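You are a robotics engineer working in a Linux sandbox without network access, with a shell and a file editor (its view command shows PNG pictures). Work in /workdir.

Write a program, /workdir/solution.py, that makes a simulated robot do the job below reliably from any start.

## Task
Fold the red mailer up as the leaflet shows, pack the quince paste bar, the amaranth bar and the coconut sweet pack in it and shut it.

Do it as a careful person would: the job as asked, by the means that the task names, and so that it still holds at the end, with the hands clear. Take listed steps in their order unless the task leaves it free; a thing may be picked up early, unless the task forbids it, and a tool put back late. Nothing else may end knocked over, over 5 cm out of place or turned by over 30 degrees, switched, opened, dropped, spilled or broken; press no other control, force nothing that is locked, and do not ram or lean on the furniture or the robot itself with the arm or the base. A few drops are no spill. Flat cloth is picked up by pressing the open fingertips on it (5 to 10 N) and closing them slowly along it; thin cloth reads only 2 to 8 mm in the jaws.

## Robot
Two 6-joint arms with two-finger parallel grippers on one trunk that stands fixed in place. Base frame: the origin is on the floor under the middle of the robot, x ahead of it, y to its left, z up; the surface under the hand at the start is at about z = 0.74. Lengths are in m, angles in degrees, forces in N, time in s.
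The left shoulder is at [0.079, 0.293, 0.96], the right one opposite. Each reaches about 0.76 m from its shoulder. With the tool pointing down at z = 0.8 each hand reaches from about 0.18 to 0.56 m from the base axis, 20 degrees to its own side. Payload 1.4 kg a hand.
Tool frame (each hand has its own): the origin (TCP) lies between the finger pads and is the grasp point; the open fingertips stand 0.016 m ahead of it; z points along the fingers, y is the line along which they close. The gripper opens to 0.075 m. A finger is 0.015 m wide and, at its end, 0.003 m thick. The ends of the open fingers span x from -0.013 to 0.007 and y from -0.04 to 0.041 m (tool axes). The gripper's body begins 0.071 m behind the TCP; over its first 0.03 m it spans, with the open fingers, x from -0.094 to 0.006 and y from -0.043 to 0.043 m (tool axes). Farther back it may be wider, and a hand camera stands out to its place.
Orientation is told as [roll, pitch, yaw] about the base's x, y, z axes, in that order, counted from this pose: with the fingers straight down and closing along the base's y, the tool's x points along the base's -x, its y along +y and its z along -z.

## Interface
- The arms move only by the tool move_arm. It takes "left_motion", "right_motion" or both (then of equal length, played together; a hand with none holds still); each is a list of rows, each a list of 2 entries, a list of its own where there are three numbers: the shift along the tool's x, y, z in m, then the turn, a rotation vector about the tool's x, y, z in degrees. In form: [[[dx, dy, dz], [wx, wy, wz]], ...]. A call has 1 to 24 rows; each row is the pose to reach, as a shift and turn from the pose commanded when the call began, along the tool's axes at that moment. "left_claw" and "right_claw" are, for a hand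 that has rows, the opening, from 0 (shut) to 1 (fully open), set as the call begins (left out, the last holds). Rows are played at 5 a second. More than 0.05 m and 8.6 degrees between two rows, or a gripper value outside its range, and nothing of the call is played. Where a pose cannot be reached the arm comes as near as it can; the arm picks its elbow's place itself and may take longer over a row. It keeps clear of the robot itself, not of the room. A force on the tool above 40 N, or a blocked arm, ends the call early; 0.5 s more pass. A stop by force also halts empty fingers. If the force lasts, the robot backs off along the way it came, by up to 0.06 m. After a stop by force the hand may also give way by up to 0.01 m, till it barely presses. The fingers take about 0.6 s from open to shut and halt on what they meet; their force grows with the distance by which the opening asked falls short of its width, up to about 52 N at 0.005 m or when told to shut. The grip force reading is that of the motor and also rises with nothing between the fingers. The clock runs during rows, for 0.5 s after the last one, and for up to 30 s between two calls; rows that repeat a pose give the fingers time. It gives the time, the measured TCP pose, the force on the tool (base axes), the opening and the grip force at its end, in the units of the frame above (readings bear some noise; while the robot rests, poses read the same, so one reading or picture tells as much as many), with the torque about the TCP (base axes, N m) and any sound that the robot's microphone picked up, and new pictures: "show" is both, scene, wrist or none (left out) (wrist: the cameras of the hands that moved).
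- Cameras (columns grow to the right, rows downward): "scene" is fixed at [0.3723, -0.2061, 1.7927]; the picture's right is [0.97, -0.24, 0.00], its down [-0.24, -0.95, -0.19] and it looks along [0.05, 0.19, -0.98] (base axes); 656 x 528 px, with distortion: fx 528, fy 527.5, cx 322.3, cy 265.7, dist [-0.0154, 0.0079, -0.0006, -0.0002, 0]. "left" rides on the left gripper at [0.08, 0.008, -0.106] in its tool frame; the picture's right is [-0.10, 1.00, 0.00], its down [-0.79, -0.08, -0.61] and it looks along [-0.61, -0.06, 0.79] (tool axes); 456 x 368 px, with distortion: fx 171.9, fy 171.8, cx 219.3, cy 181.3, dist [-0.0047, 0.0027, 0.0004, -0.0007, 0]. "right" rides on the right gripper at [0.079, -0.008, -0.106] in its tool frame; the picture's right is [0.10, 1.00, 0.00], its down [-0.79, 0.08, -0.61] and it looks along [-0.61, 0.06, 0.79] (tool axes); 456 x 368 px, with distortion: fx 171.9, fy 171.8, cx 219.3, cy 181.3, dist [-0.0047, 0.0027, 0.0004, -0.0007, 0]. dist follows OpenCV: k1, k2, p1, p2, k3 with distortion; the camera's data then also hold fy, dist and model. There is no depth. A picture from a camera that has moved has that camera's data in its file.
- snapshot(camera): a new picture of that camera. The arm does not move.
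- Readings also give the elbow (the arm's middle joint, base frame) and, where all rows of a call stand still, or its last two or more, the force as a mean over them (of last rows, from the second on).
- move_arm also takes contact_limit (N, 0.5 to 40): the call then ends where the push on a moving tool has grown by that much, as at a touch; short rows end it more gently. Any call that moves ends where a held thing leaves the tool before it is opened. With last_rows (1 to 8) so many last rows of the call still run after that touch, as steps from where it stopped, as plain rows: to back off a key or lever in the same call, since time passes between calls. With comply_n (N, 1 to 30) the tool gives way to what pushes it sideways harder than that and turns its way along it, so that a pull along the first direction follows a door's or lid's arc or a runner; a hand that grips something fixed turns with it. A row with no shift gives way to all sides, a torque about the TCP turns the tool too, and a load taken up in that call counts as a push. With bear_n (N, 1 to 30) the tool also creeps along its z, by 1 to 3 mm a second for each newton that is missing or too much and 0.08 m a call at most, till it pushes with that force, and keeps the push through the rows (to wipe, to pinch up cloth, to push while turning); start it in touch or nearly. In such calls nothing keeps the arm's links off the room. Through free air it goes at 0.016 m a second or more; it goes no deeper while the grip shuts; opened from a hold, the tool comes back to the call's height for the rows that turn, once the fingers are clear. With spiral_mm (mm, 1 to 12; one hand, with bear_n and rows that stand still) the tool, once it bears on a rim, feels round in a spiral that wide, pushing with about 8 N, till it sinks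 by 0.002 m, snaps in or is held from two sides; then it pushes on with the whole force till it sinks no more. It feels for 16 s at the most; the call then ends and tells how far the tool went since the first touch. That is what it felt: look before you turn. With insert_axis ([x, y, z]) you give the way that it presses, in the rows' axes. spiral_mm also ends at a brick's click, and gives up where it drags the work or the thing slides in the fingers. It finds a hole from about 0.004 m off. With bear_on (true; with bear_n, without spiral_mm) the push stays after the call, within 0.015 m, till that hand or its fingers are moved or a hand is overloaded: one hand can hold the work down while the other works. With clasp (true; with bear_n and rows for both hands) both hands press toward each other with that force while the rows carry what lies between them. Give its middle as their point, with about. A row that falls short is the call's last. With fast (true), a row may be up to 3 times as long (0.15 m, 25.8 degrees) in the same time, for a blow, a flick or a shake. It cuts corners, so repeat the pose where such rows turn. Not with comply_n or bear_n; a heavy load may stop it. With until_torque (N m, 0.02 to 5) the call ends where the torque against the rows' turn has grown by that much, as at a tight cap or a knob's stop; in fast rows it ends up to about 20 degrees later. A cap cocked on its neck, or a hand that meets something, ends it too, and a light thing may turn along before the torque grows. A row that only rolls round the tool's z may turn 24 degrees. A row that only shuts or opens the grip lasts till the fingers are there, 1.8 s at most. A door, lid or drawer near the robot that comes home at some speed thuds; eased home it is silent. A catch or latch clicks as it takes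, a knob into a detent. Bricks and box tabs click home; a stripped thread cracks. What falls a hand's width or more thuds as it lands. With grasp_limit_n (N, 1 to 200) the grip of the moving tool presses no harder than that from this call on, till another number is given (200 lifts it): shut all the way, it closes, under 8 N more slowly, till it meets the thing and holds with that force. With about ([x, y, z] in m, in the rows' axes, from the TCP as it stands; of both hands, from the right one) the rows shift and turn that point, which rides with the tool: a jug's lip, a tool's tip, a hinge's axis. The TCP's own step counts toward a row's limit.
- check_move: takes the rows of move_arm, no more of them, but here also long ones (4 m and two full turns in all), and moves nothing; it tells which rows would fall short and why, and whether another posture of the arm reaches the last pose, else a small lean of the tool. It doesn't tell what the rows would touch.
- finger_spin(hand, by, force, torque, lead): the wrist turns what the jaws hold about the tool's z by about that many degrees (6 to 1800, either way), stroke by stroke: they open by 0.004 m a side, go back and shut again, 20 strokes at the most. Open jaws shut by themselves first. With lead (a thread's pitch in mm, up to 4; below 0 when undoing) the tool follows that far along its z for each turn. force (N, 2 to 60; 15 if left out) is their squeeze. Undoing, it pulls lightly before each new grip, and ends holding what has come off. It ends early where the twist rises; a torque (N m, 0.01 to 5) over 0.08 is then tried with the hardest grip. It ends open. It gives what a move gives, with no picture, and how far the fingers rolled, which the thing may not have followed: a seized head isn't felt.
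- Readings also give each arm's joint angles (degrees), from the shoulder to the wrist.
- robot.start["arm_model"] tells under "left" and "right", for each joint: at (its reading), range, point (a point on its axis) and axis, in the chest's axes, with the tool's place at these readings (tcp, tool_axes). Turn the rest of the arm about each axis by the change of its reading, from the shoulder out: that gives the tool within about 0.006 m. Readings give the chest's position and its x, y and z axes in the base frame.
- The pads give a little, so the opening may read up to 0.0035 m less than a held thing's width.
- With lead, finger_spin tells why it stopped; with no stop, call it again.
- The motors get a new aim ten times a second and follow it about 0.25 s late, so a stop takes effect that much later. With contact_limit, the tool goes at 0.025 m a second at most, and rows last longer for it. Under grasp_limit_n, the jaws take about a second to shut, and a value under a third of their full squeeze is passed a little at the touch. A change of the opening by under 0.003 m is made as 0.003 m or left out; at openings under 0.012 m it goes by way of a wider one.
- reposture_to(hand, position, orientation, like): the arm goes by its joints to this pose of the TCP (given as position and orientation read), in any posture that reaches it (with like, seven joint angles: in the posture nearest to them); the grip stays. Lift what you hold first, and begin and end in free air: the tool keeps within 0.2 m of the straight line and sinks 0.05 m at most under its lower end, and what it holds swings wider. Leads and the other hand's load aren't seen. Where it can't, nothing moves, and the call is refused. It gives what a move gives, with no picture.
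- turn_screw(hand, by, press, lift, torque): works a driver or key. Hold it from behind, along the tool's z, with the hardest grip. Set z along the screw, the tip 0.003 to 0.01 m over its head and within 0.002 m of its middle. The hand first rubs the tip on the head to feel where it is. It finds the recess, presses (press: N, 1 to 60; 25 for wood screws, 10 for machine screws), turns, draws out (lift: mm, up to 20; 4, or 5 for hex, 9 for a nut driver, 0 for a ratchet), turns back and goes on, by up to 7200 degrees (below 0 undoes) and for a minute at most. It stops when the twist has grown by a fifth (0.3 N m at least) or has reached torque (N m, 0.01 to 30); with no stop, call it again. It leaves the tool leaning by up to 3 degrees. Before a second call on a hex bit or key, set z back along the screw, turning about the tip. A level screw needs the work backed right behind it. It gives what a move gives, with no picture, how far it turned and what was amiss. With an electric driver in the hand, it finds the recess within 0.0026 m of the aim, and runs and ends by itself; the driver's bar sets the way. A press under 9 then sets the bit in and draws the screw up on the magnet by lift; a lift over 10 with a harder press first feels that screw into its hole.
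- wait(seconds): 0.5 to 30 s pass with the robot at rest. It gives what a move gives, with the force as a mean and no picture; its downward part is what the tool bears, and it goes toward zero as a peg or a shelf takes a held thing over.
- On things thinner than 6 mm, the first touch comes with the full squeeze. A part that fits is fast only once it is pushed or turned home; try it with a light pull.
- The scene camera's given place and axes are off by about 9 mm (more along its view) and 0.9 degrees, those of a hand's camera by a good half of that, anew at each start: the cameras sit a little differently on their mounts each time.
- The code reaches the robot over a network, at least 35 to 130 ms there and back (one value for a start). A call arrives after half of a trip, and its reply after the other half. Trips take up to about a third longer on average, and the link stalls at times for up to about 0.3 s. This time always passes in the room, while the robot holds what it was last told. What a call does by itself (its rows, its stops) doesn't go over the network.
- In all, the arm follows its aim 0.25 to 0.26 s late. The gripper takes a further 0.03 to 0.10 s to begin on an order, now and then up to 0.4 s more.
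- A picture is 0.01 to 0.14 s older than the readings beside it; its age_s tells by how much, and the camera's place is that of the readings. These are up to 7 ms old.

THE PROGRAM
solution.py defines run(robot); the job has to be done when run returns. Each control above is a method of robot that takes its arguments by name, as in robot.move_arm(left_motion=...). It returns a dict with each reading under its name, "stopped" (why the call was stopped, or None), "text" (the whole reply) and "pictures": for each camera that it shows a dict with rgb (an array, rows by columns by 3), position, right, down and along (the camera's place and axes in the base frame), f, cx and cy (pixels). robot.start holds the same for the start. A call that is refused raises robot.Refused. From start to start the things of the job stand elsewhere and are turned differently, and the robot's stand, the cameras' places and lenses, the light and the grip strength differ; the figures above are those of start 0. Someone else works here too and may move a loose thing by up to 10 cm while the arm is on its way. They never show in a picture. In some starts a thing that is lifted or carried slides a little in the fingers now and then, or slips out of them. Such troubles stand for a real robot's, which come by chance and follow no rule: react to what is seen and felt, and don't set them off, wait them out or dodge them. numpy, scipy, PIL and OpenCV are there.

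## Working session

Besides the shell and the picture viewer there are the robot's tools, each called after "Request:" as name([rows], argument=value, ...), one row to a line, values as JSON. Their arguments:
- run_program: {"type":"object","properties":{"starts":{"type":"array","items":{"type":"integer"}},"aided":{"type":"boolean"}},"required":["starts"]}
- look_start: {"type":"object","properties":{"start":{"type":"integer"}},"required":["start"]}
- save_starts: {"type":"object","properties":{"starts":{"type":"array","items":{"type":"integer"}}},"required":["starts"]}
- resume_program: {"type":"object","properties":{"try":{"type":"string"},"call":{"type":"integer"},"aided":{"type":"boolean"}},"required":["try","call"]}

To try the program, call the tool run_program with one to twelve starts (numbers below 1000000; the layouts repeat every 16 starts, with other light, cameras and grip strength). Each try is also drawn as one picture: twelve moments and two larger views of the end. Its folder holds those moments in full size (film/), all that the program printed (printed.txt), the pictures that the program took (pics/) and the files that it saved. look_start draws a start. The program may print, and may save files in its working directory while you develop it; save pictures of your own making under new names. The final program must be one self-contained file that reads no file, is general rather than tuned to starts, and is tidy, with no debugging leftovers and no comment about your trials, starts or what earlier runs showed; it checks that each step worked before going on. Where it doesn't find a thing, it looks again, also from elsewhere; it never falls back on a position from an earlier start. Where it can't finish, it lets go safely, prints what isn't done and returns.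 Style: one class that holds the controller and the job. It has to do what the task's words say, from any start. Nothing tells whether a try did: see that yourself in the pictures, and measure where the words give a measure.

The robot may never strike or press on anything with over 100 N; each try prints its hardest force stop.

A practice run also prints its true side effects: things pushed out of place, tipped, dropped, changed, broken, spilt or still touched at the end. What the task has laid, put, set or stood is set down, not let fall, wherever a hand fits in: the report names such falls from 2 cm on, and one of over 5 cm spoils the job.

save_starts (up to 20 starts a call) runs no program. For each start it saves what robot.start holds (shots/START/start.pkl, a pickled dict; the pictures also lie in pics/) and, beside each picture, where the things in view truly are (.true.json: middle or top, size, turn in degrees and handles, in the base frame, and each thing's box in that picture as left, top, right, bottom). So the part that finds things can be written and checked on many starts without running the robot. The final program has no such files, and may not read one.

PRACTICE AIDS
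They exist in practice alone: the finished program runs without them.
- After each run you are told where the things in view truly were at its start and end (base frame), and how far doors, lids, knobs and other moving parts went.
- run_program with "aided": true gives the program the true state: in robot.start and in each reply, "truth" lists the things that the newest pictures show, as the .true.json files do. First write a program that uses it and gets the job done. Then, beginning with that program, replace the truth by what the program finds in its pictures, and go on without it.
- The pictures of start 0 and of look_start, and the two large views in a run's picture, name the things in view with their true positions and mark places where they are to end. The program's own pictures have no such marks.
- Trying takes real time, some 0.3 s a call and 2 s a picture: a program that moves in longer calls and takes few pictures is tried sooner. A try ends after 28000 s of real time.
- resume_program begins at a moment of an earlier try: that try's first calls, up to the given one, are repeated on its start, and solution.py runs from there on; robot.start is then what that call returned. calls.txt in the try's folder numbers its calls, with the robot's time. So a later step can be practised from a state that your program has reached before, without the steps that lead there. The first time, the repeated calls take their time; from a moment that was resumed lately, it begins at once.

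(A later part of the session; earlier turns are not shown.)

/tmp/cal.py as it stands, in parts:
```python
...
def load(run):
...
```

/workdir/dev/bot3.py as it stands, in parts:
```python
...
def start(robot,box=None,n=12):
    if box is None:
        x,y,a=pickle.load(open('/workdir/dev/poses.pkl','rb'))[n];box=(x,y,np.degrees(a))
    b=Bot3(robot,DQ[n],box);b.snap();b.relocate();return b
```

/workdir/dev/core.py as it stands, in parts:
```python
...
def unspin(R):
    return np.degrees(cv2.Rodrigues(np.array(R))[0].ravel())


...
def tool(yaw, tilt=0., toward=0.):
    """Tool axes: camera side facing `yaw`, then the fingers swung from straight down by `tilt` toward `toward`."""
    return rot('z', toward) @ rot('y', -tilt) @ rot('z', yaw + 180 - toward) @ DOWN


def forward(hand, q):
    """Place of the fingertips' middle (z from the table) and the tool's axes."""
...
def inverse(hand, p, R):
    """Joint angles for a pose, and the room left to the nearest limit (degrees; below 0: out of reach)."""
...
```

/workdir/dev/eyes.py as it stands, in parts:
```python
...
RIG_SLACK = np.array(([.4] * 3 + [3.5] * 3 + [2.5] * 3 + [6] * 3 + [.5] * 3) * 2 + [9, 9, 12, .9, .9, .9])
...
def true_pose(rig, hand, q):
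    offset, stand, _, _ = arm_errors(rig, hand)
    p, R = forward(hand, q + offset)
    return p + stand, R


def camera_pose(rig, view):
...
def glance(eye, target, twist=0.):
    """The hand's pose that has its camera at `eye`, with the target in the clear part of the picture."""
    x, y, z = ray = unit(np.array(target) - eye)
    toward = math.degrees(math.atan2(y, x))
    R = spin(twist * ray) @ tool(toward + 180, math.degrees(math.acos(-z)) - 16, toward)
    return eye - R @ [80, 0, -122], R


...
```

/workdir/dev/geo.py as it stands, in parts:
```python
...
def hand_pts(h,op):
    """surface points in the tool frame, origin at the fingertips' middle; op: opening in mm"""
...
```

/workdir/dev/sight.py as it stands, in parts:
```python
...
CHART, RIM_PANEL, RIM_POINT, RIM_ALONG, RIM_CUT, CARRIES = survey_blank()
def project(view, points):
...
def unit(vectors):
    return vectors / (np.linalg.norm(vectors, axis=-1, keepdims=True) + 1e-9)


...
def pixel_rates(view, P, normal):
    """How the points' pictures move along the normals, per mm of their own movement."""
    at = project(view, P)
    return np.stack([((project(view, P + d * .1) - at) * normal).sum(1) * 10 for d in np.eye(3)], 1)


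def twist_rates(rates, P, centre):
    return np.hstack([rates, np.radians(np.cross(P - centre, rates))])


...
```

```bash
cd /workdir; cat dev/aid.py; cat dev/chk.py; cat solution.py; cat /tmp/t1.py; ls runs | tail -20; ls shots/0 shots/0/pics
```

```text
"""dev helper: truth-based box pose, logging"""
from core import *
import geo,pickle
from bot2 import SHORT,DQ
from bot3 import PIV
np.set_printoptions(precision=1,suppress=True,linewidth=200)
class Aid:
    truth=None
    def note(s,r):
        if s.truth is None: s.truth={};s.calls=-1;s.ims=[];s.log=[]
        s.calls+=1
        s.now={t['name'].replace('red mailer ',''):t for t in r.get('truth') or []};s.truth.update(s.now)
        for l in r['text'].split('\n'):
            if not l.startswith(('left_','right_','chest','t:','taken','left joints','right joints','stops so')) and l.strip(): print('   >#',s.calls,l[:150])
        return super().note(r)
    A0={}
    def play(s,*a,**k):
        ok=super().play(*a,**k)
        with open('sent.pkl','ab') as f: pickle.dump((s.state['t'],np.r_[s.state['left_position'],s.state['right_position']],dict(s.sent),s.A(),s.box),f)
        return ok
    def recall(s):
        import glob
        now=np.r_[s.state['left_position'],s.state['right_position']];best=(9e9,)
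        for fn in glob.glob(f'/workdir/runs/*start{s.n}/sent.pkl'):
            with open(fn,'rb') as f:
                while f.peek(1):
                    t,x,*r=pickle.load(f)
                    d=np.abs(x-now).max()*1000+(s.state['t']-t)*.05
                    if t<=s.state['t']+.2 and d<best[0]: best=(d,*r)
        if best[0]<2.5: s.sent=dict(best[1]);s.A0=best[2];s.box=best[3];return True
        print('sent not recalled')
    def A(s): return dict({k:0. for k in SHORT.values()},**s.A0)|{SHORT[n]:t['now'] for n,t in s.truth.items() if n in SHORT}
    def true_box(s):
        A=s.A();T=geo.frames(A);X=[];Y=[]
        for n,t in s.now.items():
            if SHORT.get(n) in PIV:
                k=SHORT[n];R,tt=T[geo.PAN[k][0]];X.append(R@[*PIV[k],1.5]+tt);Y.append(t['pivot'])
            elif n=='red mailer': X.append([0,0,1.5]);Y.append(t['centre'])
        if len(X)<4: return s.box
        X=np.array(X);Y=np.array(Y)*1000-[0,0,739.7]
        U,_,V=np.linalg.svd((Y-Y.mean(0)).T@(X-X.mean(0)));R=U@np.diag([1,1,np.linalg.det(U@V)])@V
        return R,Y.mean(0)-R@X.mean(0)
    def relocate(s):
        R,t=s.true_box();s.box=(rot('z',math.degrees(math.atan2(R[1,0],R[0,0]))),t*[1,1,0])
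    def boxtxt(s):
        R,t=s.true_box();return f"box {t[0]:.0f},{t[1]:.0f} yaw {math.degrees(math.atan2(R[1,0],R[0,0])):.1f}"
    def angles(s,keys=None):
        o=' '.join(f"{k}={a:.0f}" for k,a in sorted(s.A().items()) if (k in keys if keys else abs(a)>0.9))
        t,R=s.local(*s.true_box()[::-1]);w=unspin(R)
        return o+f" |{t[0]:.0f},{t[1]:.0f},{t[2]:.0f} r{w[0]:.0f},{w[1]:.0f},{w[2]:.0f}"
    def show(s,h,tag='',keys=None):
        p,R=s.local(*s.where(h));a=s.local(*s.aim(h))[0];F=s.box[0].T@s.force(h)
        print(f"#{s.calls} {tag} {h[0]}({p[0]:.0f},{p[1]:.0f},{p[2]:.0f}) e({p[0]-a[0]:.0f},{p[1]-a[1]:.0f},{p[2]-a[2]:.0f}) F({F[0]:.0f},{F[1]:.0f},{F[2]:.0f}) o{s.opening(h):.0f} {s.angles(keys)}")
    def frame(s,txt='',**k):
        hs=[(h,*s.local(*s.where(h)),s.opening(h)) for h in HANDS];t,R=s.local(*s.true_box()[::-1])
        s.ims.append(geo.view(s.A(),hs,box=(R,t),txt=txt,**k));geo.sheet(s.ims,'views.png',4)
    def snap(s,c='scene'):
        p=s.note(s.robot.snapshot(camera=c))['pictures'][c]
        s.log.append(dict(cam=c,pic=p,read={k:v for k,v in s.state.items() if k not in('pictures','truth','arm_model')},truth=dict(s.truth),box=s.true_box(),A=s.A()))
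        pickle.dump(s.log,open('log.pkl','wb'));return p
from sight import *
LONGN={'F':'front','B':'back','L':'lid','T':'tuck'}
for h in HANDS:
    for k,n in (('fe','front ear'),('be','back ear'),('o','outer'),('t','top'),('i','inner'),('w','wing')): LONGN[h[0]+k]=h+' '+n
def longA(A): return {LONGN[k]:a for k,a in A.items()}
def draw(view,frames,sc=2,reach=3):
    im=cv2.resize(np.clip(view['image']*1.3,0,255).astype(np.uint8)[...,::-1],None,fx=sc,fy=sc,interpolation=cv2.INTER_CUBIC)
    P,panel,n,off,sky=match_edges(view,frames,reach)
    for a,o,k in zip(project(view,P),off,sky): cv2.circle(im,tuple(np.clip((a+.5)*sc-.5,-9e3,9e3).round().astype(int)),1,((0,255,0) if k else (255,255,0)) if abs(o)<1.5 else (255,0,255),-1)
    return im

from job import Job
CAL=pickle.load(open('/workdir/dev/cal3.pkl','rb'))
class Dev(Aid,Job):
    def __init__(s,robot,**A0):
        s.A0=A0
        Job.__init__(s,robot)
        import os;n=int(os.getcwd().split('start')[-1]);s.n=n
        for h in HANDS:
            x=CAL[n,h];s.offset[h]=x[:6];s.stand[h]=x[25:28]*[1,SIDE[h],1]
        s.edge={12:255,2:280,19:280}[n];s.snap()
        if not (robot.start['t']>0 and s.recall()): s.relocate()
    @property
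    def bend(s): return longA(s.A())
    def locate(s): s.snap();s.relocate();print(s.boxtxt())
def arc(r,a,u=0,v0=59,s=1): return np.array([u,v0+s*r*math.cos(math.radians(a)),r*math.sin(math.radians(a))])
def P3(*a): return np.array(a,float)
def _sweet(s,name):
    t=s.truth[name];return np.array(t['centre'])*1000-TABLE*UP,t['yaw']+90
def _where(s):
    o=''
    for n in SWEETS:
        t=s.truth[n];p=s.local(np.array(t['centre'])*1000-TABLE*UP,np.eye(3))[0];o+=f"{n[:3]} {p[0]:.0f},{p[1]:.0f},{p[2]:.0f} y{wrap(t['yaw']-math.degrees(math.atan2(s.box[0][1,0],s.box[0][0,0]))):.0f} t{t['tilt']} | "
    return o
SWEETS=('quince paste bar','amaranth bar','coconut sweet pack')
Dev.sweet=_sweet;Dev.sweets=_where
"""clearance of hands+forearms from the mailer, table, trunk, each other (box frame)"""
from core import *
import geo
from scipy.spatial import cKDTree
def ring(a,b,r,n=5):
    d=(b-a)/np.linalg.norm(b-a);e=np.cross(d,[.3,.5,.81]);e/=np.linalg.norm(e);f=np.cross(d,e)
    return [a+(b-a)*k+r*(e*np.cos(t)+f*np.sin(t)) for k in np.linspace(0,1,n) for t in np.arange(0,6.28,.6)]
_H={}
def body(h,p,R,op,box):
    pw,Rw=box[0]@p+box[1],box[0]@R
    q,room=inverse(h,pw,Rw);M=MIRROR if h=='left' else np.eye(3)
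    turn=rot('z',q[0]);sh=np.array([60,-300,220.])
    el=sh+turn@([20,0,0]+rot('y',q[1])@[0,0,264]);j4=el+turn@rot('y',q[1]+q[2]-90)@[245,0,60]
    j5=j4+turn@rot('y',q[1]+q[2]+q[3]-180)@[0,0,-74]
    arm=np.array(ring(j5,j4,35,4)+ring(j4,el,35,14))@M
    if (h,op) not in _H: _H[h,op]=geo.hand_pts(h,op)
    P,L=_H[h,op]
    return np.vstack([P@R.T+p,(arm-box[1])@box[0]]),np.r_[L,['arm']*len(arm)],q,room
def gaps(A,h,p,R,op,box,other=None,skip=(),tipfree=12):
    p=np.array(p,float);W,L,q,room=body(h,p,R,op,box);out={}
    far=((p-W)@R[:,2]>tipfree)|(L=='arm')|(L=='cam');Wf,Lf=W[far],L[far]
    i=Wf[:,2].argmin();out['table']=(Wf[i,2],Lf[i])
    X=W@box[0].T+box[1];d=np.hypot(np.maximum(X[:,0]-150,0),np.maximum(abs(X[:,2]-150)-30,0))+np.maximum(abs(X[:,1])-400,0);i=d.argmin();out['trunk']=(d[i],L[i])
    for n,(Rn,tn) in geo.frames(A).items():
        if n in skip: continue
        Q=(Wf-tn)@Rn;k=np.where(abs(Q[:,2]-1.5)<45)[0]
        if not len(k): continue
        Q=Q[k];O=np.array(geo.PAN[n][3],float);a=O;b=np.roll(O,-1,0);e=b-a
        w=Q[:,None,:2]-a;t=np.clip((w*e).sum(2)/(e*e).sum(1),0,1);d=np.linalg.norm(w-t[...,None]*e,axis=2).min(1)
        ins=(((a[:,1]>Q[:,1:2])!=(b[:,1]>Q[:,1:2]))&(w[...,0]<e[:,0]*w[...,1]/(e[:,1]+1e-9))).sum(1)%2==1
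        D=np.hypot(np.where(ins,0,d),Q[:,2]-1.5)-1.5;i=D.argmin();out[n]=(D[i],Lf[k[i]])
    if other is not None:
        W2,L2,_,_=body(other[0],np.array(other[1],float),other[2],other[3],box)
        d,j=cKDTree(W2).query(W);i=d.argmin();out['hand']=(d[i],L[i]+'/'+L2[j[i]])
    out['room']=(room,str(q.round().astype(int)))
    return out
def txt(g,lim=15): return ' '.join(f"{k}:{d:.0f}({l})" for k,(d,l) in g.items() if d<(lim if k not in('hand','trunk') else 40))
def BOX(x,y,yaw): return rot('z',yaw),np.array([x,y,0.])
import sys,time
sys.path.insert(0,'/workdir/dev')
from aid import *
def run(robot):
    b=Dev(robot,F=10,T=9);sh=b.show
    K=['L','T','lw','rw'];b.show=lambda h,t='':(sh(h,t,K),b.frame(az=0,el=0,sc=1.2,c=(0,10,115),size=(330,320)))
    print(b.angles(K),b.sweets())
    if b.bend['left wing']<80: return
    b.lower_lid('right');b.park('right');b.locate();print(b.calls,b.angles(K))
    if b.bend['lid']<25: return
    b.shut('right','left');b.locate();print(b.calls,b.angles(K))
    b.dwell(5);b.locate();print(b.calls,b.angles(K))
import sys,pickle,time;sys.path.insert(0,'/workdir/dev')
from eyes import *
np.set_printoptions(precision=1,suppress=True,linewidth=200)
CAL=pickle.load(open('dev/cal3.pkl','rb'))
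class B(Eyes):
    def __init__(s):
        s.rig=np.zeros(36);s.rig_weight=np.diag(1/RIG_SLACK);s.touches=[];s.bend={};s.offset={};s.stand={}
def mk(b,l,g):
    v=make_view(l['pic'],g[l['cam']]);b.state=l['read'];v.update(camera=l['cam'],joints=l['cam'] in HANDS and inverse(l['cam'],*b.reading(l['cam']))[0]);v['R'],v['t']=camera_pose(b.rig,v);return v
if __name__=='__main__':
  for n in (12,2,19):
    L=pickle.load(open(f'runs/018_start{n}/log.pkl','rb'));b=B()
    st=pickle.load(open(f'shots/{n%16}/start.pkl','rb'))
    g={c:colour_gain(st['pictures'][c] if n<16 else [l for l in L if l['cam']==c][0]['pic']) for c in HANDS+('scene',)}
    tb=L[0]['box'];t0=time.time()
    x,sh=find_blank([mk(b,L[0],g)]);print(n,'true',np.array(figures(tb)),'found',x,round(sh,2),'%.1fs'%(time.time()-t0));b.box=placed(*x)
    for k in (0,3):
        V=[mk(b,l,g) for l in L[:1]+L[1+k:27:6]+L[27+k::6]];t0=time.time();a=b.adjust(V)
        print(' agree',round(a,2),np.array(figures(b.box)),'%.1fs'%(time.time()-t0),b.dbg[0])
        for h in HANDS:
            x=CAL[n,h];E=[]
            for pose in [(np.array([400,-SIDE[h]*y,10.]),R) for y,R in ((0,tool(180)),(150,tool(270,55,90*SIDE[h])),(100,tool(180,35,0)),(50,tool(-90*SIDE[h],30,90*SIDE[h])))]:
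                q=inverse(h,*pose)[0];p=forward(h,q+x[:6])[0]+x[25:28]*[1,SIDE[h],1];p2=true_pose(b.rig,h,q)[0]
                E.append(b.box[0].T@(p2-b.box[1])-placed(*figures(tb))[0].T@(p-placed(*figures(tb))[1]))
            print('  ',h,*E)
048_start12
049_start12
050_start12
051_start12
052_start12
053_start12
054_start12
055_start12
056_start12
057_start12
058_start12
059_start12
060_start12
061_start12
062_start12
063_start12
064_start12
065_start12
066_start12
067_start12
shots/0:
pics
start.pkl

shots/0/pics:
000_left.json
000_left.png
000_left.true.json
000_right.json
000_right.png
000_right.true.json
000_scene.json
000_scene.png
000_scene.true.json
```

```bash
cd /workdir; for r in 019 028 049 050 054 058 065 066 067; do echo "=== $r"; cat runs/${r}_*/solution.py | head -40; done; cat dev/geo.py
```

```text
=== 019
import sys,time
sys.path.insert(0,'/workdir/dev')
from aid import *
def run(robot):
    b=Dev(robot);print(b.boxtxt(),b.stand)
    b.slide(400,0,0)
    print(b.state['t'],b.calls)
=== 028
import sys,time
sys.path.insert(0,'/workdir/dev')
from aid import *
def run(robot):
    b=Dev(robot)
    for h,edge,out in (('right',(30,-117),-90),('left',(30,284),90)):
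        b.swing({h:b.world(np.array([*edge,50])-32*heading(out),tool(180))},{h:75})
        for k in range(3):
            b.nip(h,edge,out,180);b.relocate();print(b.angles())
            if b.A()['F' if h=='right' else 'T']>8: break
        b.park(h);b.locate()
=== 049
import sys,time
sys.path.insert(0,'/workdir/dev')
from aid import *
def run(robot):
    b=Dev(robot,F=10,T=9)
    sh=b.show;b.show=lambda h,t='':sh(h,t,['F','B','L']) if t in('top','off') else 0
    b.raise_back('right','left');b.locate();print(b.angles())
    b.raise_front('right','left');b.locate();print(b.angles())
    if b.A()['F']<50: return
    b.carry(380,0,-90);print(b.angles())
    b.park('left','right');b.locate()
    b.fold_ears('right','left');b.locate()
    b.fold_ears('left','right')
    b.park('left','right');b.locate();print(b.calls,b.angles())
    if min(b.A()[k] for k in('lfe','rfe','lbe','rbe'))<55: return
    K=['F','B','ro','rt','ri','rfe','rbe'];b.show=lambda h,t='':sh(h,t,K)
    b.crease_side('right','left')
    b.roll_side('right');b.snap('right');b.snap('left')
    b.go('right',b.beside('right',99,18,0,10),claw=0,grasp_limit_n=15,hold=5);b.show('right','15N');b.snap('left')
    b.grip('right',0,200,4);b.show('right','52N');b.snap('left');b.snap()
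    b.grip('right',50,200,4);b.show('right','open');b.snap('left');b.snap()
=== 050
import sys,time
sys.path.insert(0,'/workdir/dev')
from aid import *
def run(robot):
    b=Dev(robot,F=10,T=9)
    sh=b.show;b.show=lambda h,t='':sh(h,t,['F','B','L','lbe','rbe']) if t in('back','off') else 0
    b.fold_ears('right','left');b.locate()
    b.fold_ears('left','right')
    b.park('left','right');b.locate();print(b.calls,b.angles())
    if min(b.A()[k] for k in('lfe','rfe','lbe','rbe'))<50: return
    K=['F','B','ro','rt','ri','rfe','rbe'];b.show=lambda h,t='':sh(h,t,K)
    b.crease_side('right','left')
    b.roll_side('right');b.snap('right');b.snap('left')
    b.go('right',b.beside('right',99,18,0,10),claw=0,grasp_limit_n=15,hold=5);b.show('right','15N');b.snap('left')
    b.grip('right',0,200,4);b.show('right','52N');b.snap('left');b.snap()
    b.grip('right',50,200,4);b.show('right','open');b.snap('left');b.snap()
=== 054
import sys,time
sys.path.insert(0,'/workdir/dev')
from aid import *
def run(robot):
    b=Dev(robot,F=10,T=9);sh=b.show
    for h,o in (HANDS[::-1],HANDS):
        K=['F','B']+[h[0]+k for k in 'oti'];b.show=lambda h,t='':sh(h,t,K) if t not in('pinch','lift','backed','rolled','down') else 0
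        b.crease_side(h,o)
        print(b.roll_side(h));b.let_go(o);b.locate()
    b.park('left','right');b.locate();print(b.calls,b.angles())
=== 058
import sys,time
sys.path.insert(0,'/workdir/dev')
from aid import *
def run(robot):
    b=Dev(robot,F=10,T=9);sh=b.show
    K=['B','L','T','lw','rw'];b.show=lambda h,t='':(sh(h,t,K),b.frame())
    for h,o in (HANDS[::-1],HANDS):
        b.fold_wing(h,o);b.locate();print(b.calls,b.angles(K))
    b.park('left','right');b.locate();print(b.calls,b.angles(K))
=== 065
import sys,time
sys.path.insert(0,'/workdir/dev')
from aid import *
def run(robot):
    b=Dev(robot,F=10,T=9);sh=b.show
    K=['F','L','T'];b.show=lambda h,t='':(sh(h,t,K) if t in('down','open') else 0)
    for n,u in zip(SWEETS,(52,-52,0)):
        h=b.pack(n,u);b.park(h);b.locate();print(b.calls,b.sweets())
    K=['F','L','T','lw','rw']
    b.fold_wing('right','left');b.park(*HANDS);b.locate();print(b.calls,b.angles(K))
    b.fold_wing('left','right');b.park(*HANDS);b.locate();print(b.calls,b.angles(K))
    b.fold_tuck('right');b.park(*HANDS);b.locate();print(b.calls,b.angles(K),b.sweets())
=== 066
import sys,time
sys.path.insert(0,'/workdir/dev')
from aid import *
def run(robot):
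    b=Dev(robot,F=10,T=9);sh=b.show
    K=['L','T','lw','rw'];b.show=lambda h,t='':(sh(h,t,K),b.frame(az=0,el=0,sc=1.2,c=(0,10,115),size=(330,320)))
    b.lower_lid('right');b.park('right');b.locate();print(b.calls,b.angles(K))
    if b.bend['lid']<25: return
    b.shut('right','left');b.locate();print(b.calls,b.angles(K))
    b.dwell(5);b.locate();print(b.calls,b.angles(K))
=== 067
import sys,time
sys.path.insert(0,'/workdir/dev')
from aid import *
def run(robot):
    b=Dev(robot,F=10,T=9);sh=b.show
    K=['L','T','lw','rw'];b.show=lambda h,t='':(sh(h,t,K),b.frame(az=0,el=0,sc=1.2,c=(0,10,115),size=(330,320)))
    print(b.angles(K),b.sweets())
    if b.bend['left wing']<80: return
    b.lower_lid('right');b.park('right');b.locate();print(b.calls,b.angles(K))
    if b.bend['lid']<25: return
    b.shut('right','left');b.locate();print(b.calls,b.angles(K))
    b.dwell(5);b.locate();print(b.calls,b.angles(K))
"""Articulated mailer + gripper models, clearance and a painter's viewer (box frame, mm)."""
import numpy as np,cv2
from k2 import *
def _sym(h): return h+[(-u,v) for u,v in h[::-1] if u]
# name: (parent, point on hinge, axis, outline)
PAN={'base':(None,None,None,_sym([(98.2,-59),(98.2,59)])),
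 'F':('base',(0,-59),(-1,0),_sym([(0,-107.5),(5,-108.7),(9,-112),(10.3,-117),(96,-117),(96,-59)])),
 'B':('base',(0,59),(1,0),_sym([(96,59),(96,116.9)])),
 'L':('B',(0,116.9),(1,0),_sym([(88.3,116.9),(88.3,231.6)])),
 'T':('L',(0,231.6),(1,0),_sym([(83.5,231.6),(83.5,264.5),(82,272),(77.6,278.6),(71,283),(63.5,284.5)]))}
for k,s in (('r',1),('l',-1)):
    m=lambda P:[(s*u,v) for u,v in P][::s]
    ear=[(94.8,62.5),(146,62.5),(150,67),(150,99.5),(125,113.5),(94.8,115.3)]
    PAN[k+'fe']=('F',(s*94.8,0),(0,-s),m([(u,-v) for u,v in ear][::-1]))
    PAN[k+'be']=('B',(s*94.8,0),(0,-s),m(ear))
    PAN[k+'o']=('base',(s*98.2,0),(0,-s),m([(98.2,-60.5),(156.3,-60.5),(156.3,60.5),(98.2,60.5)]))
    PAN[k+'t']=(k+'o',(s*156.3,0),(0,-s),m([(156.3,-57),(163,-57),(163,57),(156.3,57)]))
    PAN[k+'i']=(k+'t',(s*163,0),(0,-s),m([(163,-56.7),(219.5,-53.5),(219.5,53.5),(163,56.7)]))
    PAN[k+'w']=('L',(s*87,0),(0,-s),m([(87,120),(97,122),(110,131),(122,145),(132,159),(137,172),(137,208),(87,225)]))
def frames(A):
    T={'base':(np.eye(3),np.zeros(3))}
    for n,(par,pt,ax,_) in PAN.items():
        if par:
            R=cv2.Rodrigues(np.radians(A.get(n,0.))*np.array([*ax,0.]))[0];c=np.array([*pt,1.5]);Rp,tp=T[par]
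            T[n]=(Rp@R,tp+Rp@(c-R@c))
    return T
def pt(A,n,u,v,z=1.5):
    R,t=frames(A)[n];return R@[u,v,z]+t
def hand_pts(h,op):
    """surface points in the tool frame, origin at the fingertips' middle; op: opening in mm"""
    P=[];L=[]
    for s in (1,-1):
        for d in np.r_[0:30:3,30:88:6]:
            th=np.interp(d,[0,25,45,68,87],[3,7,16,28,28]);x0=max(-94,np.interp(d,[0,69],[-6,-94]))
            for x in np.linspace(x0,7,max(2,int((7-x0)/6))):
                for y in (op/2,min(op/2+th,max(48,op/2+3))): P.append((x,s*y,-d));L.append('fin%+d'%s)
    for d in (87,100,117,140):
        for x in np.linspace(-94,6,11):
            for y in np.linspace(-48,48,11):
                if d==87 or abs(y)>47 or x<-93 or x>5: P.append((x,y,-d));L.append('body')
    for d in range(150,230,15):
        for a in np.arange(0,6.28,.4): P.append((-44+35*np.cos(a),35*np.sin(a),-d));L.append('wrist')
    c=np.array([80,8 if h=='left' else -8,-122.])
    for d in np.array(np.meshgrid(*[[-13,0,13]]*3)).reshape(3,-1).T: P.append(c+d);L.append('cam')
    for k in np.linspace(0,1,9): P.append(c*k+(1-k)*np.array([0,0,-140]));L.append('cam')
    return np.array(P,float),np.array(L)
def clear(A,h,p,R,op,other=None):
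    """least distance of the hand from each panel and the table"""
    P,L=hand_pts(h,op);W=P@R.T+p;out={}
    i=W[:,2].argmin();out['table']=(W[i,2],L[i])
    for n,(Rn,tn) in frames(A).items():
        Q=(W-tn)@Rn;O=np.array(PAN[n][3],float);a=O;b=np.roll(O,-1,0);e=b-a
        w=Q[:,None,:2]-a;t=np.clip((w*e).sum(2)/(e*e).sum(1),0,1);d=np.linalg.norm(w-t[...,None]*e,axis=2).min(1)
        ins=(((a[:,1]>Q[:,1:2])!=(b[:,1]>Q[:,1:2]))&(w[...,0]<e[:,0]*w[...,1]/(e[:,1]+1e-9))).sum(1)%2==1
        D=np.hypot(np.where(ins,0,d),Q[:,2]-1.5)-1.5;i=D.argmin();out[n]=(D[i],L[i])
    if other is not None:
        P2,L2=hand_pts(other[0],other[3]);W2=P2@other[2].T+other[1]
        from scipy.spatial import cKDTree
        d,j=cKDTree(W2).query(W);i=d.argmin();out['hand']=(d[i],L[i]+'/'+L2[j[i]])
    return out
def near(A,h,p,R,op,other=None,lim=12):
    return ' '.join(f"{k}:{d:.0f}({l})" for k,(d,l) in clear(A,h,np.array(p,float),R,op,other).items() if d<(lim if k!='hand' else 60))
def hand_faces(h,op):
    from scipy.spatial import ConvexHull
    P,L=hand_pts(h,op);F=[]
    for l in ('fin+1','fin-1','body','wrist','cam'):
        Q=P[L==l]
        if l=='cam': Q=Q[:27]
        F+=[Q[s] for s in ConvexHull(Q,qhull_options='Qt').simplices]
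    return F
def view(A,hands,az=-60,el=25,size=(420,340),sc=.85,c=(0,20,90),box=None,txt=''):
    """orthographic z-buffered view; hands: (h,p,R,op)"""
    d=-(Rz(az)@Ry(-el)@[1,0,0]);r=Rz(az)@[0,1,0];dn=np.cross(d,r);M=np.array([r,dn,d])
    im=np.full((size[1],size[0],3),235,np.uint8);zb=np.full(im.shape[:2],1e9);yy,xx=np.mgrid[:size[1],:size[0]]
    def draw(W,col,edge):
        X=(W-c)@M.T*sc+[size[0]/2,size[1]/2,0];n=sum(np.cross(X[i]-X[0],X[i+1]-X[0]) for i in range(1,len(X)-1));n=n/(np.linalg.norm(n)+1e-9)
        m=np.zeros(im.shape[:2],np.uint8);q=[(X[:,:2]*16).astype(np.int32)];cv2.fillPoly(m,q,1,shift=4)
        if edge: cv2.polylines(m,q,True,2,1,shift=4)
        z=np.clip(X[0,2]-(n[0]*(xx-X[0,0])+n[1]*(yy-X[0,1]))/(n[2] if abs(n[2])>1e-3 else 1e-3),X[:,2].min(),X[:,2].max());k=(m>0)&(z<zb)
        im[k]=np.array(col)*(.55+.45*abs(n@[.3,.5,.81]));im[k&(m==2)]=0;zb[k]=z[k]
    draw(np.array([[-300,-170,-.5],[300,-170,-.5],[300,330,-.5],[-300,330,-.5]]),(170,210,235),1)
    Rb,tb=box or (np.eye(3),np.zeros(3))
    for n,(R,t) in frames(A).items():
        O=np.array(PAN[n][3],float);draw((np.c_[O,O[:,0]*0+1.5]@R.T+t)@Rb.T+tb,(70,70,240),1)
    for h,p,R,op in hands:
        for f in hand_faces(h,op): draw(f@R.T+p,(150,200,120) if h=='left' else (220,160,120),0)
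    cv2.putText(im,txt,(4,14),0,.45,(0,0,0),1)
    return im
def sheet(ims,fn,cols=3):
    ims=ims+[ims[0]*0]*(-len(ims)%cols)
    cv2.imwrite(fn,np.vstack([np.hstack(ims[i:i+cols]) for i in range(0,len(ims),cols)]))
```

```bash
cd /workdir; cat > /tmp/l.py <<'E'
import pickle,json,numpy as np,cv2
T=pickle.load(open('dev/truth16.pkl','rb'))
print(type(T), list(T)[:3] if isinstance(T,dict) else len(T))
t=T[0]
print([ (k) for k in (t if isinstance(t,dict) else [x['name'] for x in t])])
for s in range(16):
    t=T[s] if isinstance(T[s],dict) else {x['name']:x for x in T[s]}
    st=pickle.load(open(f'shots/{s}/start.pkl','rb'))
    o=f'{s:2d} '
    for k,x in t.items():
        if 'centre' in x and (not k.startswith('red mailer ')):
            c=np.array(x['centre'])*1000
            o+=f"{k[:6]}({c[0]:.0f},{c[1]:.0f},{x.get('yaw',0):.0f}) "
    o+=' L'+str((np.array(st['left_position'])*1000).round().astype(int))+' R'+str((np.array(st['right_position'])*1000).round().astype(int))
    print(o)
ims=[cv2.resize(cv2.imread(f'shots/{s}/pics/000_scene.png'),(400,322)) for s in range(16)]
cv2.imwrite('/tmp/all.png',np.vstack([np.hstack(ims[i:i+4]) for i in range(0,16,4)]))
E
python /tmp/l.py
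```

```text
<class 'dict'> [0, 1, 2]
['red mailer', 'quince paste bar', 'red mailer inside', 'amaranth bar', 'coconut sweet pack', 'red mailer right front ear', 'red mailer right inner wall', 'red mailer right wall top', 'red mailer right lid wing', 'red mailer right outer wall', 'red mailer right back ear', 'red mailer lid', 'red mailer back wall', 'red mailer tuck flap', 'red mailer front wall', 'red mailer left lid wing']
 0 red ma(472,-105,144) quince(359,245,42) amaran(494,198,178) coconu(661,-349,-10)  L[361 163 953] R[ 284 -176 1017]
 1 red ma(465,-91,28) quince(363,269,-73) amaran(551,308,145) coconu(444,-336,18)  L[321  98 953] R[ 355 -174  953]
 2 red ma(446,-118,-89) quince(678,136,-60) amaran(520,244,161) coconu(603,-348,-165)  L[277 442 952] R[ 284 -175 1009]
 3 red ma(475,-72,-54) quince(386,192,-78) amaran(504,410,-97) coconu(448,-377,-29)  L[ 295  156 1022] R[ 315 -113  953]
 4 red ma(508,201,-162) quince(399,447,147) amaran(631,394,-125) coconu(408,-181,136)  L[277 346 953] R[273 -16 953]
 5 red ma(453,74,69) quince(362,413,158) amaran(476,407,61) coconu(346,-312,-16)  L[299 291 953] R[326 -71 953]
 6 red ma(502,-119,38) quince(540,263,-155) amaran(428,212,-106) coconu(398,-410,-45)  L[268  56 951] R[ 360 -162  953]
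 7 red ma(407,125,125) quince(263,486,134) amaran(407,454,-173) coconu(400,-289,-179)  L[297 315 952] R[272  18 953]
 8 red ma(425,-64,65) quince(378,181,-160) amaran(422,346,33) coconu(334,-391,-149)  L[ 261   79 1012] R[ 298 -151  988]
 9 red ma(428,205,-58) quince(291,439,-42) amaran(466,524,162) coconu(379,-205,129)  L[307 365 952] R[269  44 952]
10 red ma(586,276,98) quince(411,464,-23) amaran(271,369,6) coconu(332,-74,175)  L[300 454 953] R[269  54 953]
11 red ma(424,-30,-101) quince(432,287,87) amaran(572,465,-23) coconu(549,-253,99)  L[352 179 953] R[321 -96 953]
12 red ma(386,15,-84) quince(333,281,-149) amaran(581,278,22) coconu(531,-208,-17)  L[ 275  191 1027] R[ 318 -103  975]
13 red ma(547,90,95) quince(352,322,163) amaran(446,421,-103) coconu(452,-249,-139)  L[ 322  228 1011] R[266 -62 974]
14 red ma(401,-12,-72) quince(595,246,73) amaran(341,290,-31) coconu(502,-324,-31)  L[310 124 952] R[ 305 -135  984]
15 red ma(441,-4,-87) quince(324,201,129) amaran(493,351,-5) coconu(405,-345,-13)  L[356 170 953] R[325 -76 953]
```

View /tmp/all.png

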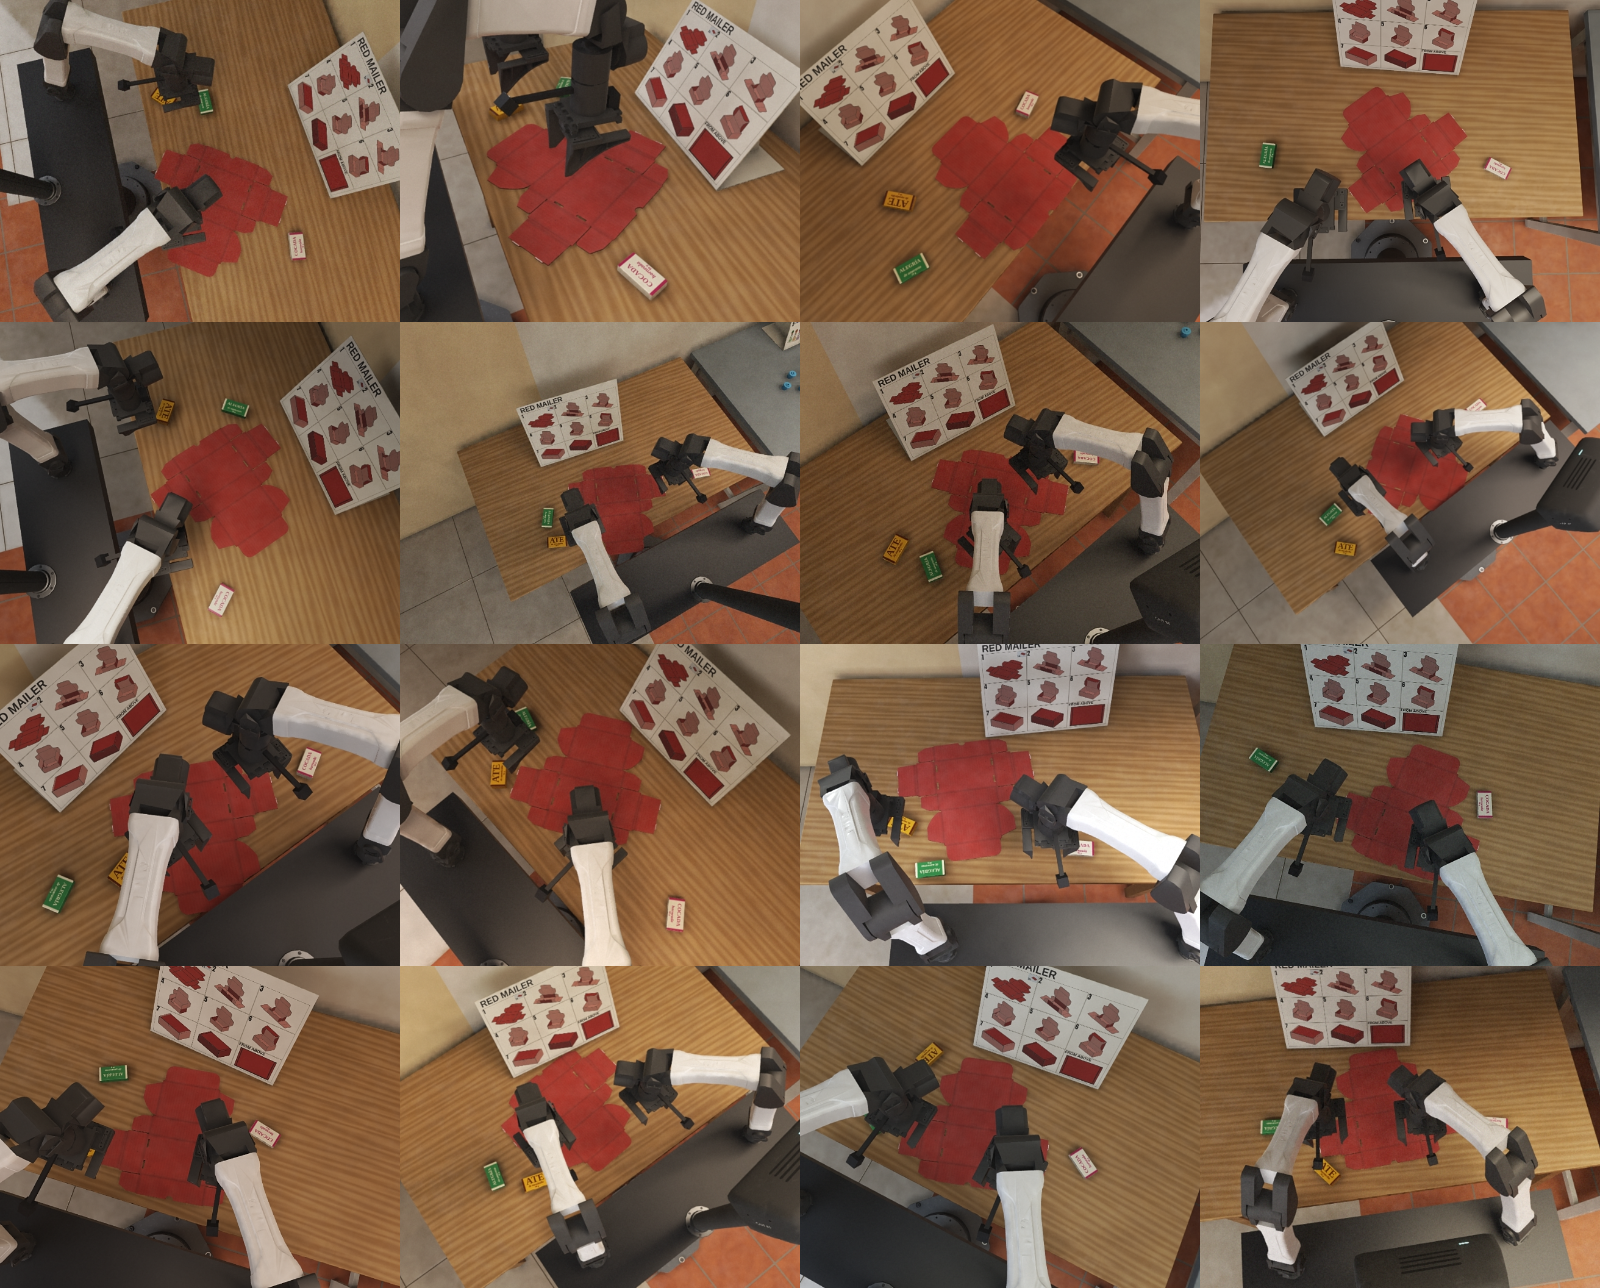

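```bash
cd /workdir; cat > /tmp/d1.py <<'E'
import sys;sys.path.insert(0,'/workdir/dev')
from eyes import *
import geo
np.set_printoptions(precision=1,suppress=True,linewidth=200)
rng=np.random.default_rng(0)
CR=np.array([[.10,1,0],[-.79,.08,-.61],[-.61,.06,.79]]).T;U,_,V=np.linalg.svd(CR);CR=U@V;CT=np.array([79,-8,-119.])
box=(np.eye(3),np.array([400,-55,0.]));rim=(RIM_POINT+box[1])[RIM_CUT];al=RIM_ALONG[RIM_CUT]
def mk(q):
    p,R=forward('right',q);return dict(camera='right',joints=q,told=(R@CR,p+R@CT),R=R@CR,t=p+R@CT,f=172,fy=172,cx=228,cy=184,dist=[0]*5)
def info(q):
    v=mk(q);px=project(v,rim);dep=(rim-v['t'])@v['R'][:,2]
    ok=(px[:,0]>5)&(px[:,0]<450)&(px[:,1]>5)&((px[:,1]<165)|((abs(px[:,0]-228)>110)&(px[:,1]<250)))&(dep>30)
    if ok.mean()<.55: return None
    P=rim[ok];n=unit(project(v,P+al[ok])-px[ok])[:,::-1]*(1,-1);J=twist_rates(pixel_rates(v,P,n),P,v['t'])
    C=np.linalg.inv(J.T@J)*.2+np.diag([.3]*3+[.01]*3);W=np.linalg.inv(np.linalg.cholesky(C))
    def f(x):
        r=np.zeros(36);r[15:30]=x;R,t=camera_pose(r,v);return np.r_[t,unspin(R@v['R'].T)]
    D=np.array([(f(e*.01)-f(e*0))/.01 for e in np.eye(15)]).T;A=W@D;return A.T@A
work=[(np.array([400,-y,10.]),R) for y,R in ((150,tool(180)),(150,tool(270,55,90)),(150,tool(180,55,90)),(0,tool(270,28,90)),(50,tool(180,35,0)),(120,tool(180,70,90)),(100,tool(180,0,90)))]
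G=[]
for w in work:
    q=inverse('right',*w)[0]
    def f(x):
        r=np.zeros(36);r[15:30]=x;return true_pose(r,'right',q)[0]
    G.append(np.array([(f(e*.01)-f(e*0))/.01 for e in np.eye(15)]).T)
G=np.vstack(G);H0=np.diag(RIG_SLACK[:15]**-2.)
def cost(H): return np.sqrt(np.diag(G@np.linalg.inv(H)@G.T).reshape(-1,3).mean(0))
C=[]
for _ in range(2500):
    eye=np.array([rng.integers(23,56)*10,-rng.integers(10,40)*10,rng.integers(17,32)*10.]);tw=rng.integers(-8,9)*10
    p,R=glance(eye,(400,0,0),tw);q,room=inverse('right',p,R)
    if room<12 or p[2]<85 or p[1]>-65 or p[0]<240 or q[2]<35: continue
    W=geo.hand_pts('right',75)[0][::7]@R.T+p
    if W[:,1].max()>-25 or W[:,2].min()<60: continue
    I=info(q)
    if I is not None: C.append((eye,tw,q,I,p))
print(len(C))
p,R=glance(np.array([235.,-365,245]),(400,0,50));q,room=inverse('right',p,R);print('rest',p,q,room);Ir=info(q)
for n in (3,4,5):
    S=list(rng.integers(len(C),size=n))
    for it in range(3):
        for k in range(n):
            H=H0+Ir+sum(C[j][3] for i,j in enumerate(S) if i!=k);S[k]=int(np.argmin([np.linalg.norm(cost(H+c[3])) for c in C]))
    print(n,cost(H0+Ir+sum(C[j][3] for j in S)))
    for j in S: print('  ',C[j][0],C[j][1],C[j][2],C[j][4])
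E
time python /tmp/d1.py
```

```text
607
rest [ 294.4 -233.6  222.9] [ -8.4 -22.1 130.   55.1  44.3 -66.9] 32.87974156461328
3 [0.7 0.9 0.9]
   [ 250. -220.  170.] -40 [ 48.9 -12.5 155.   -8.1  95.4 -43.7] [303.2 -92.6 123. ]
   [ 500. -200.  190.] -10 [  21.4   34.9   82.1   63.2   56.  -103.9] [433.5 -83.7 132.3]
   [ 230. -260.  220.] 80 [ -7.3  11.3 130.3  30.2  36.9  11.9] [ 330.3 -184.5  145.6]
4 [0.6 0.7 0.8]
   [ 250. -220.  170.] -40 [ 48.9 -12.5 155.   -8.1  95.4 -43.7] [303.2 -92.6 123. ]
   [ 240. -130.  300.] 70 [ 17.4   1.  119.3  37.9  65.6  48.5] [ 336.3 -104.1  193.6]
   [ 270. -360.  180.] 80 [-18.9  38.8 101.8  69.   31.4 -35.8] [ 354.  -252.9  127.5]
   [ 500. -200.  190.] -10 [  21.4   34.9   82.1   63.2   56.  -103.9] [433.5 -83.7 132.3]
5 [0.5 0.7 0.7]
   [ 230. -260.  220.] 80 [ -7.3  11.3 130.3  30.2  36.9  11.9] [ 330.3 -184.5  145.6]
   [ 500. -200.  190.] -10 [  21.4   34.9   82.1   63.2   56.  -103.9] [433.5 -83.7 132.3]
   [ 250. -220.  170.] -40 [ 48.9 -12.5 155.   -8.1  95.4 -43.7] [303.2 -92.6 123. ]
   [ 250. -220.  170.] -40 [ 48.9 -12.5 155.   -8.1  95.4 -43.7] [303.2 -92.6 123. ]
   [ 500. -200.  190.] -10 [  21.4   34.9   82.1   63.2   56.  -103.9] [433.5 -83.7 132.3]
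real	0m9.017s
user	0m8.248s
sys	0m0.234s
```

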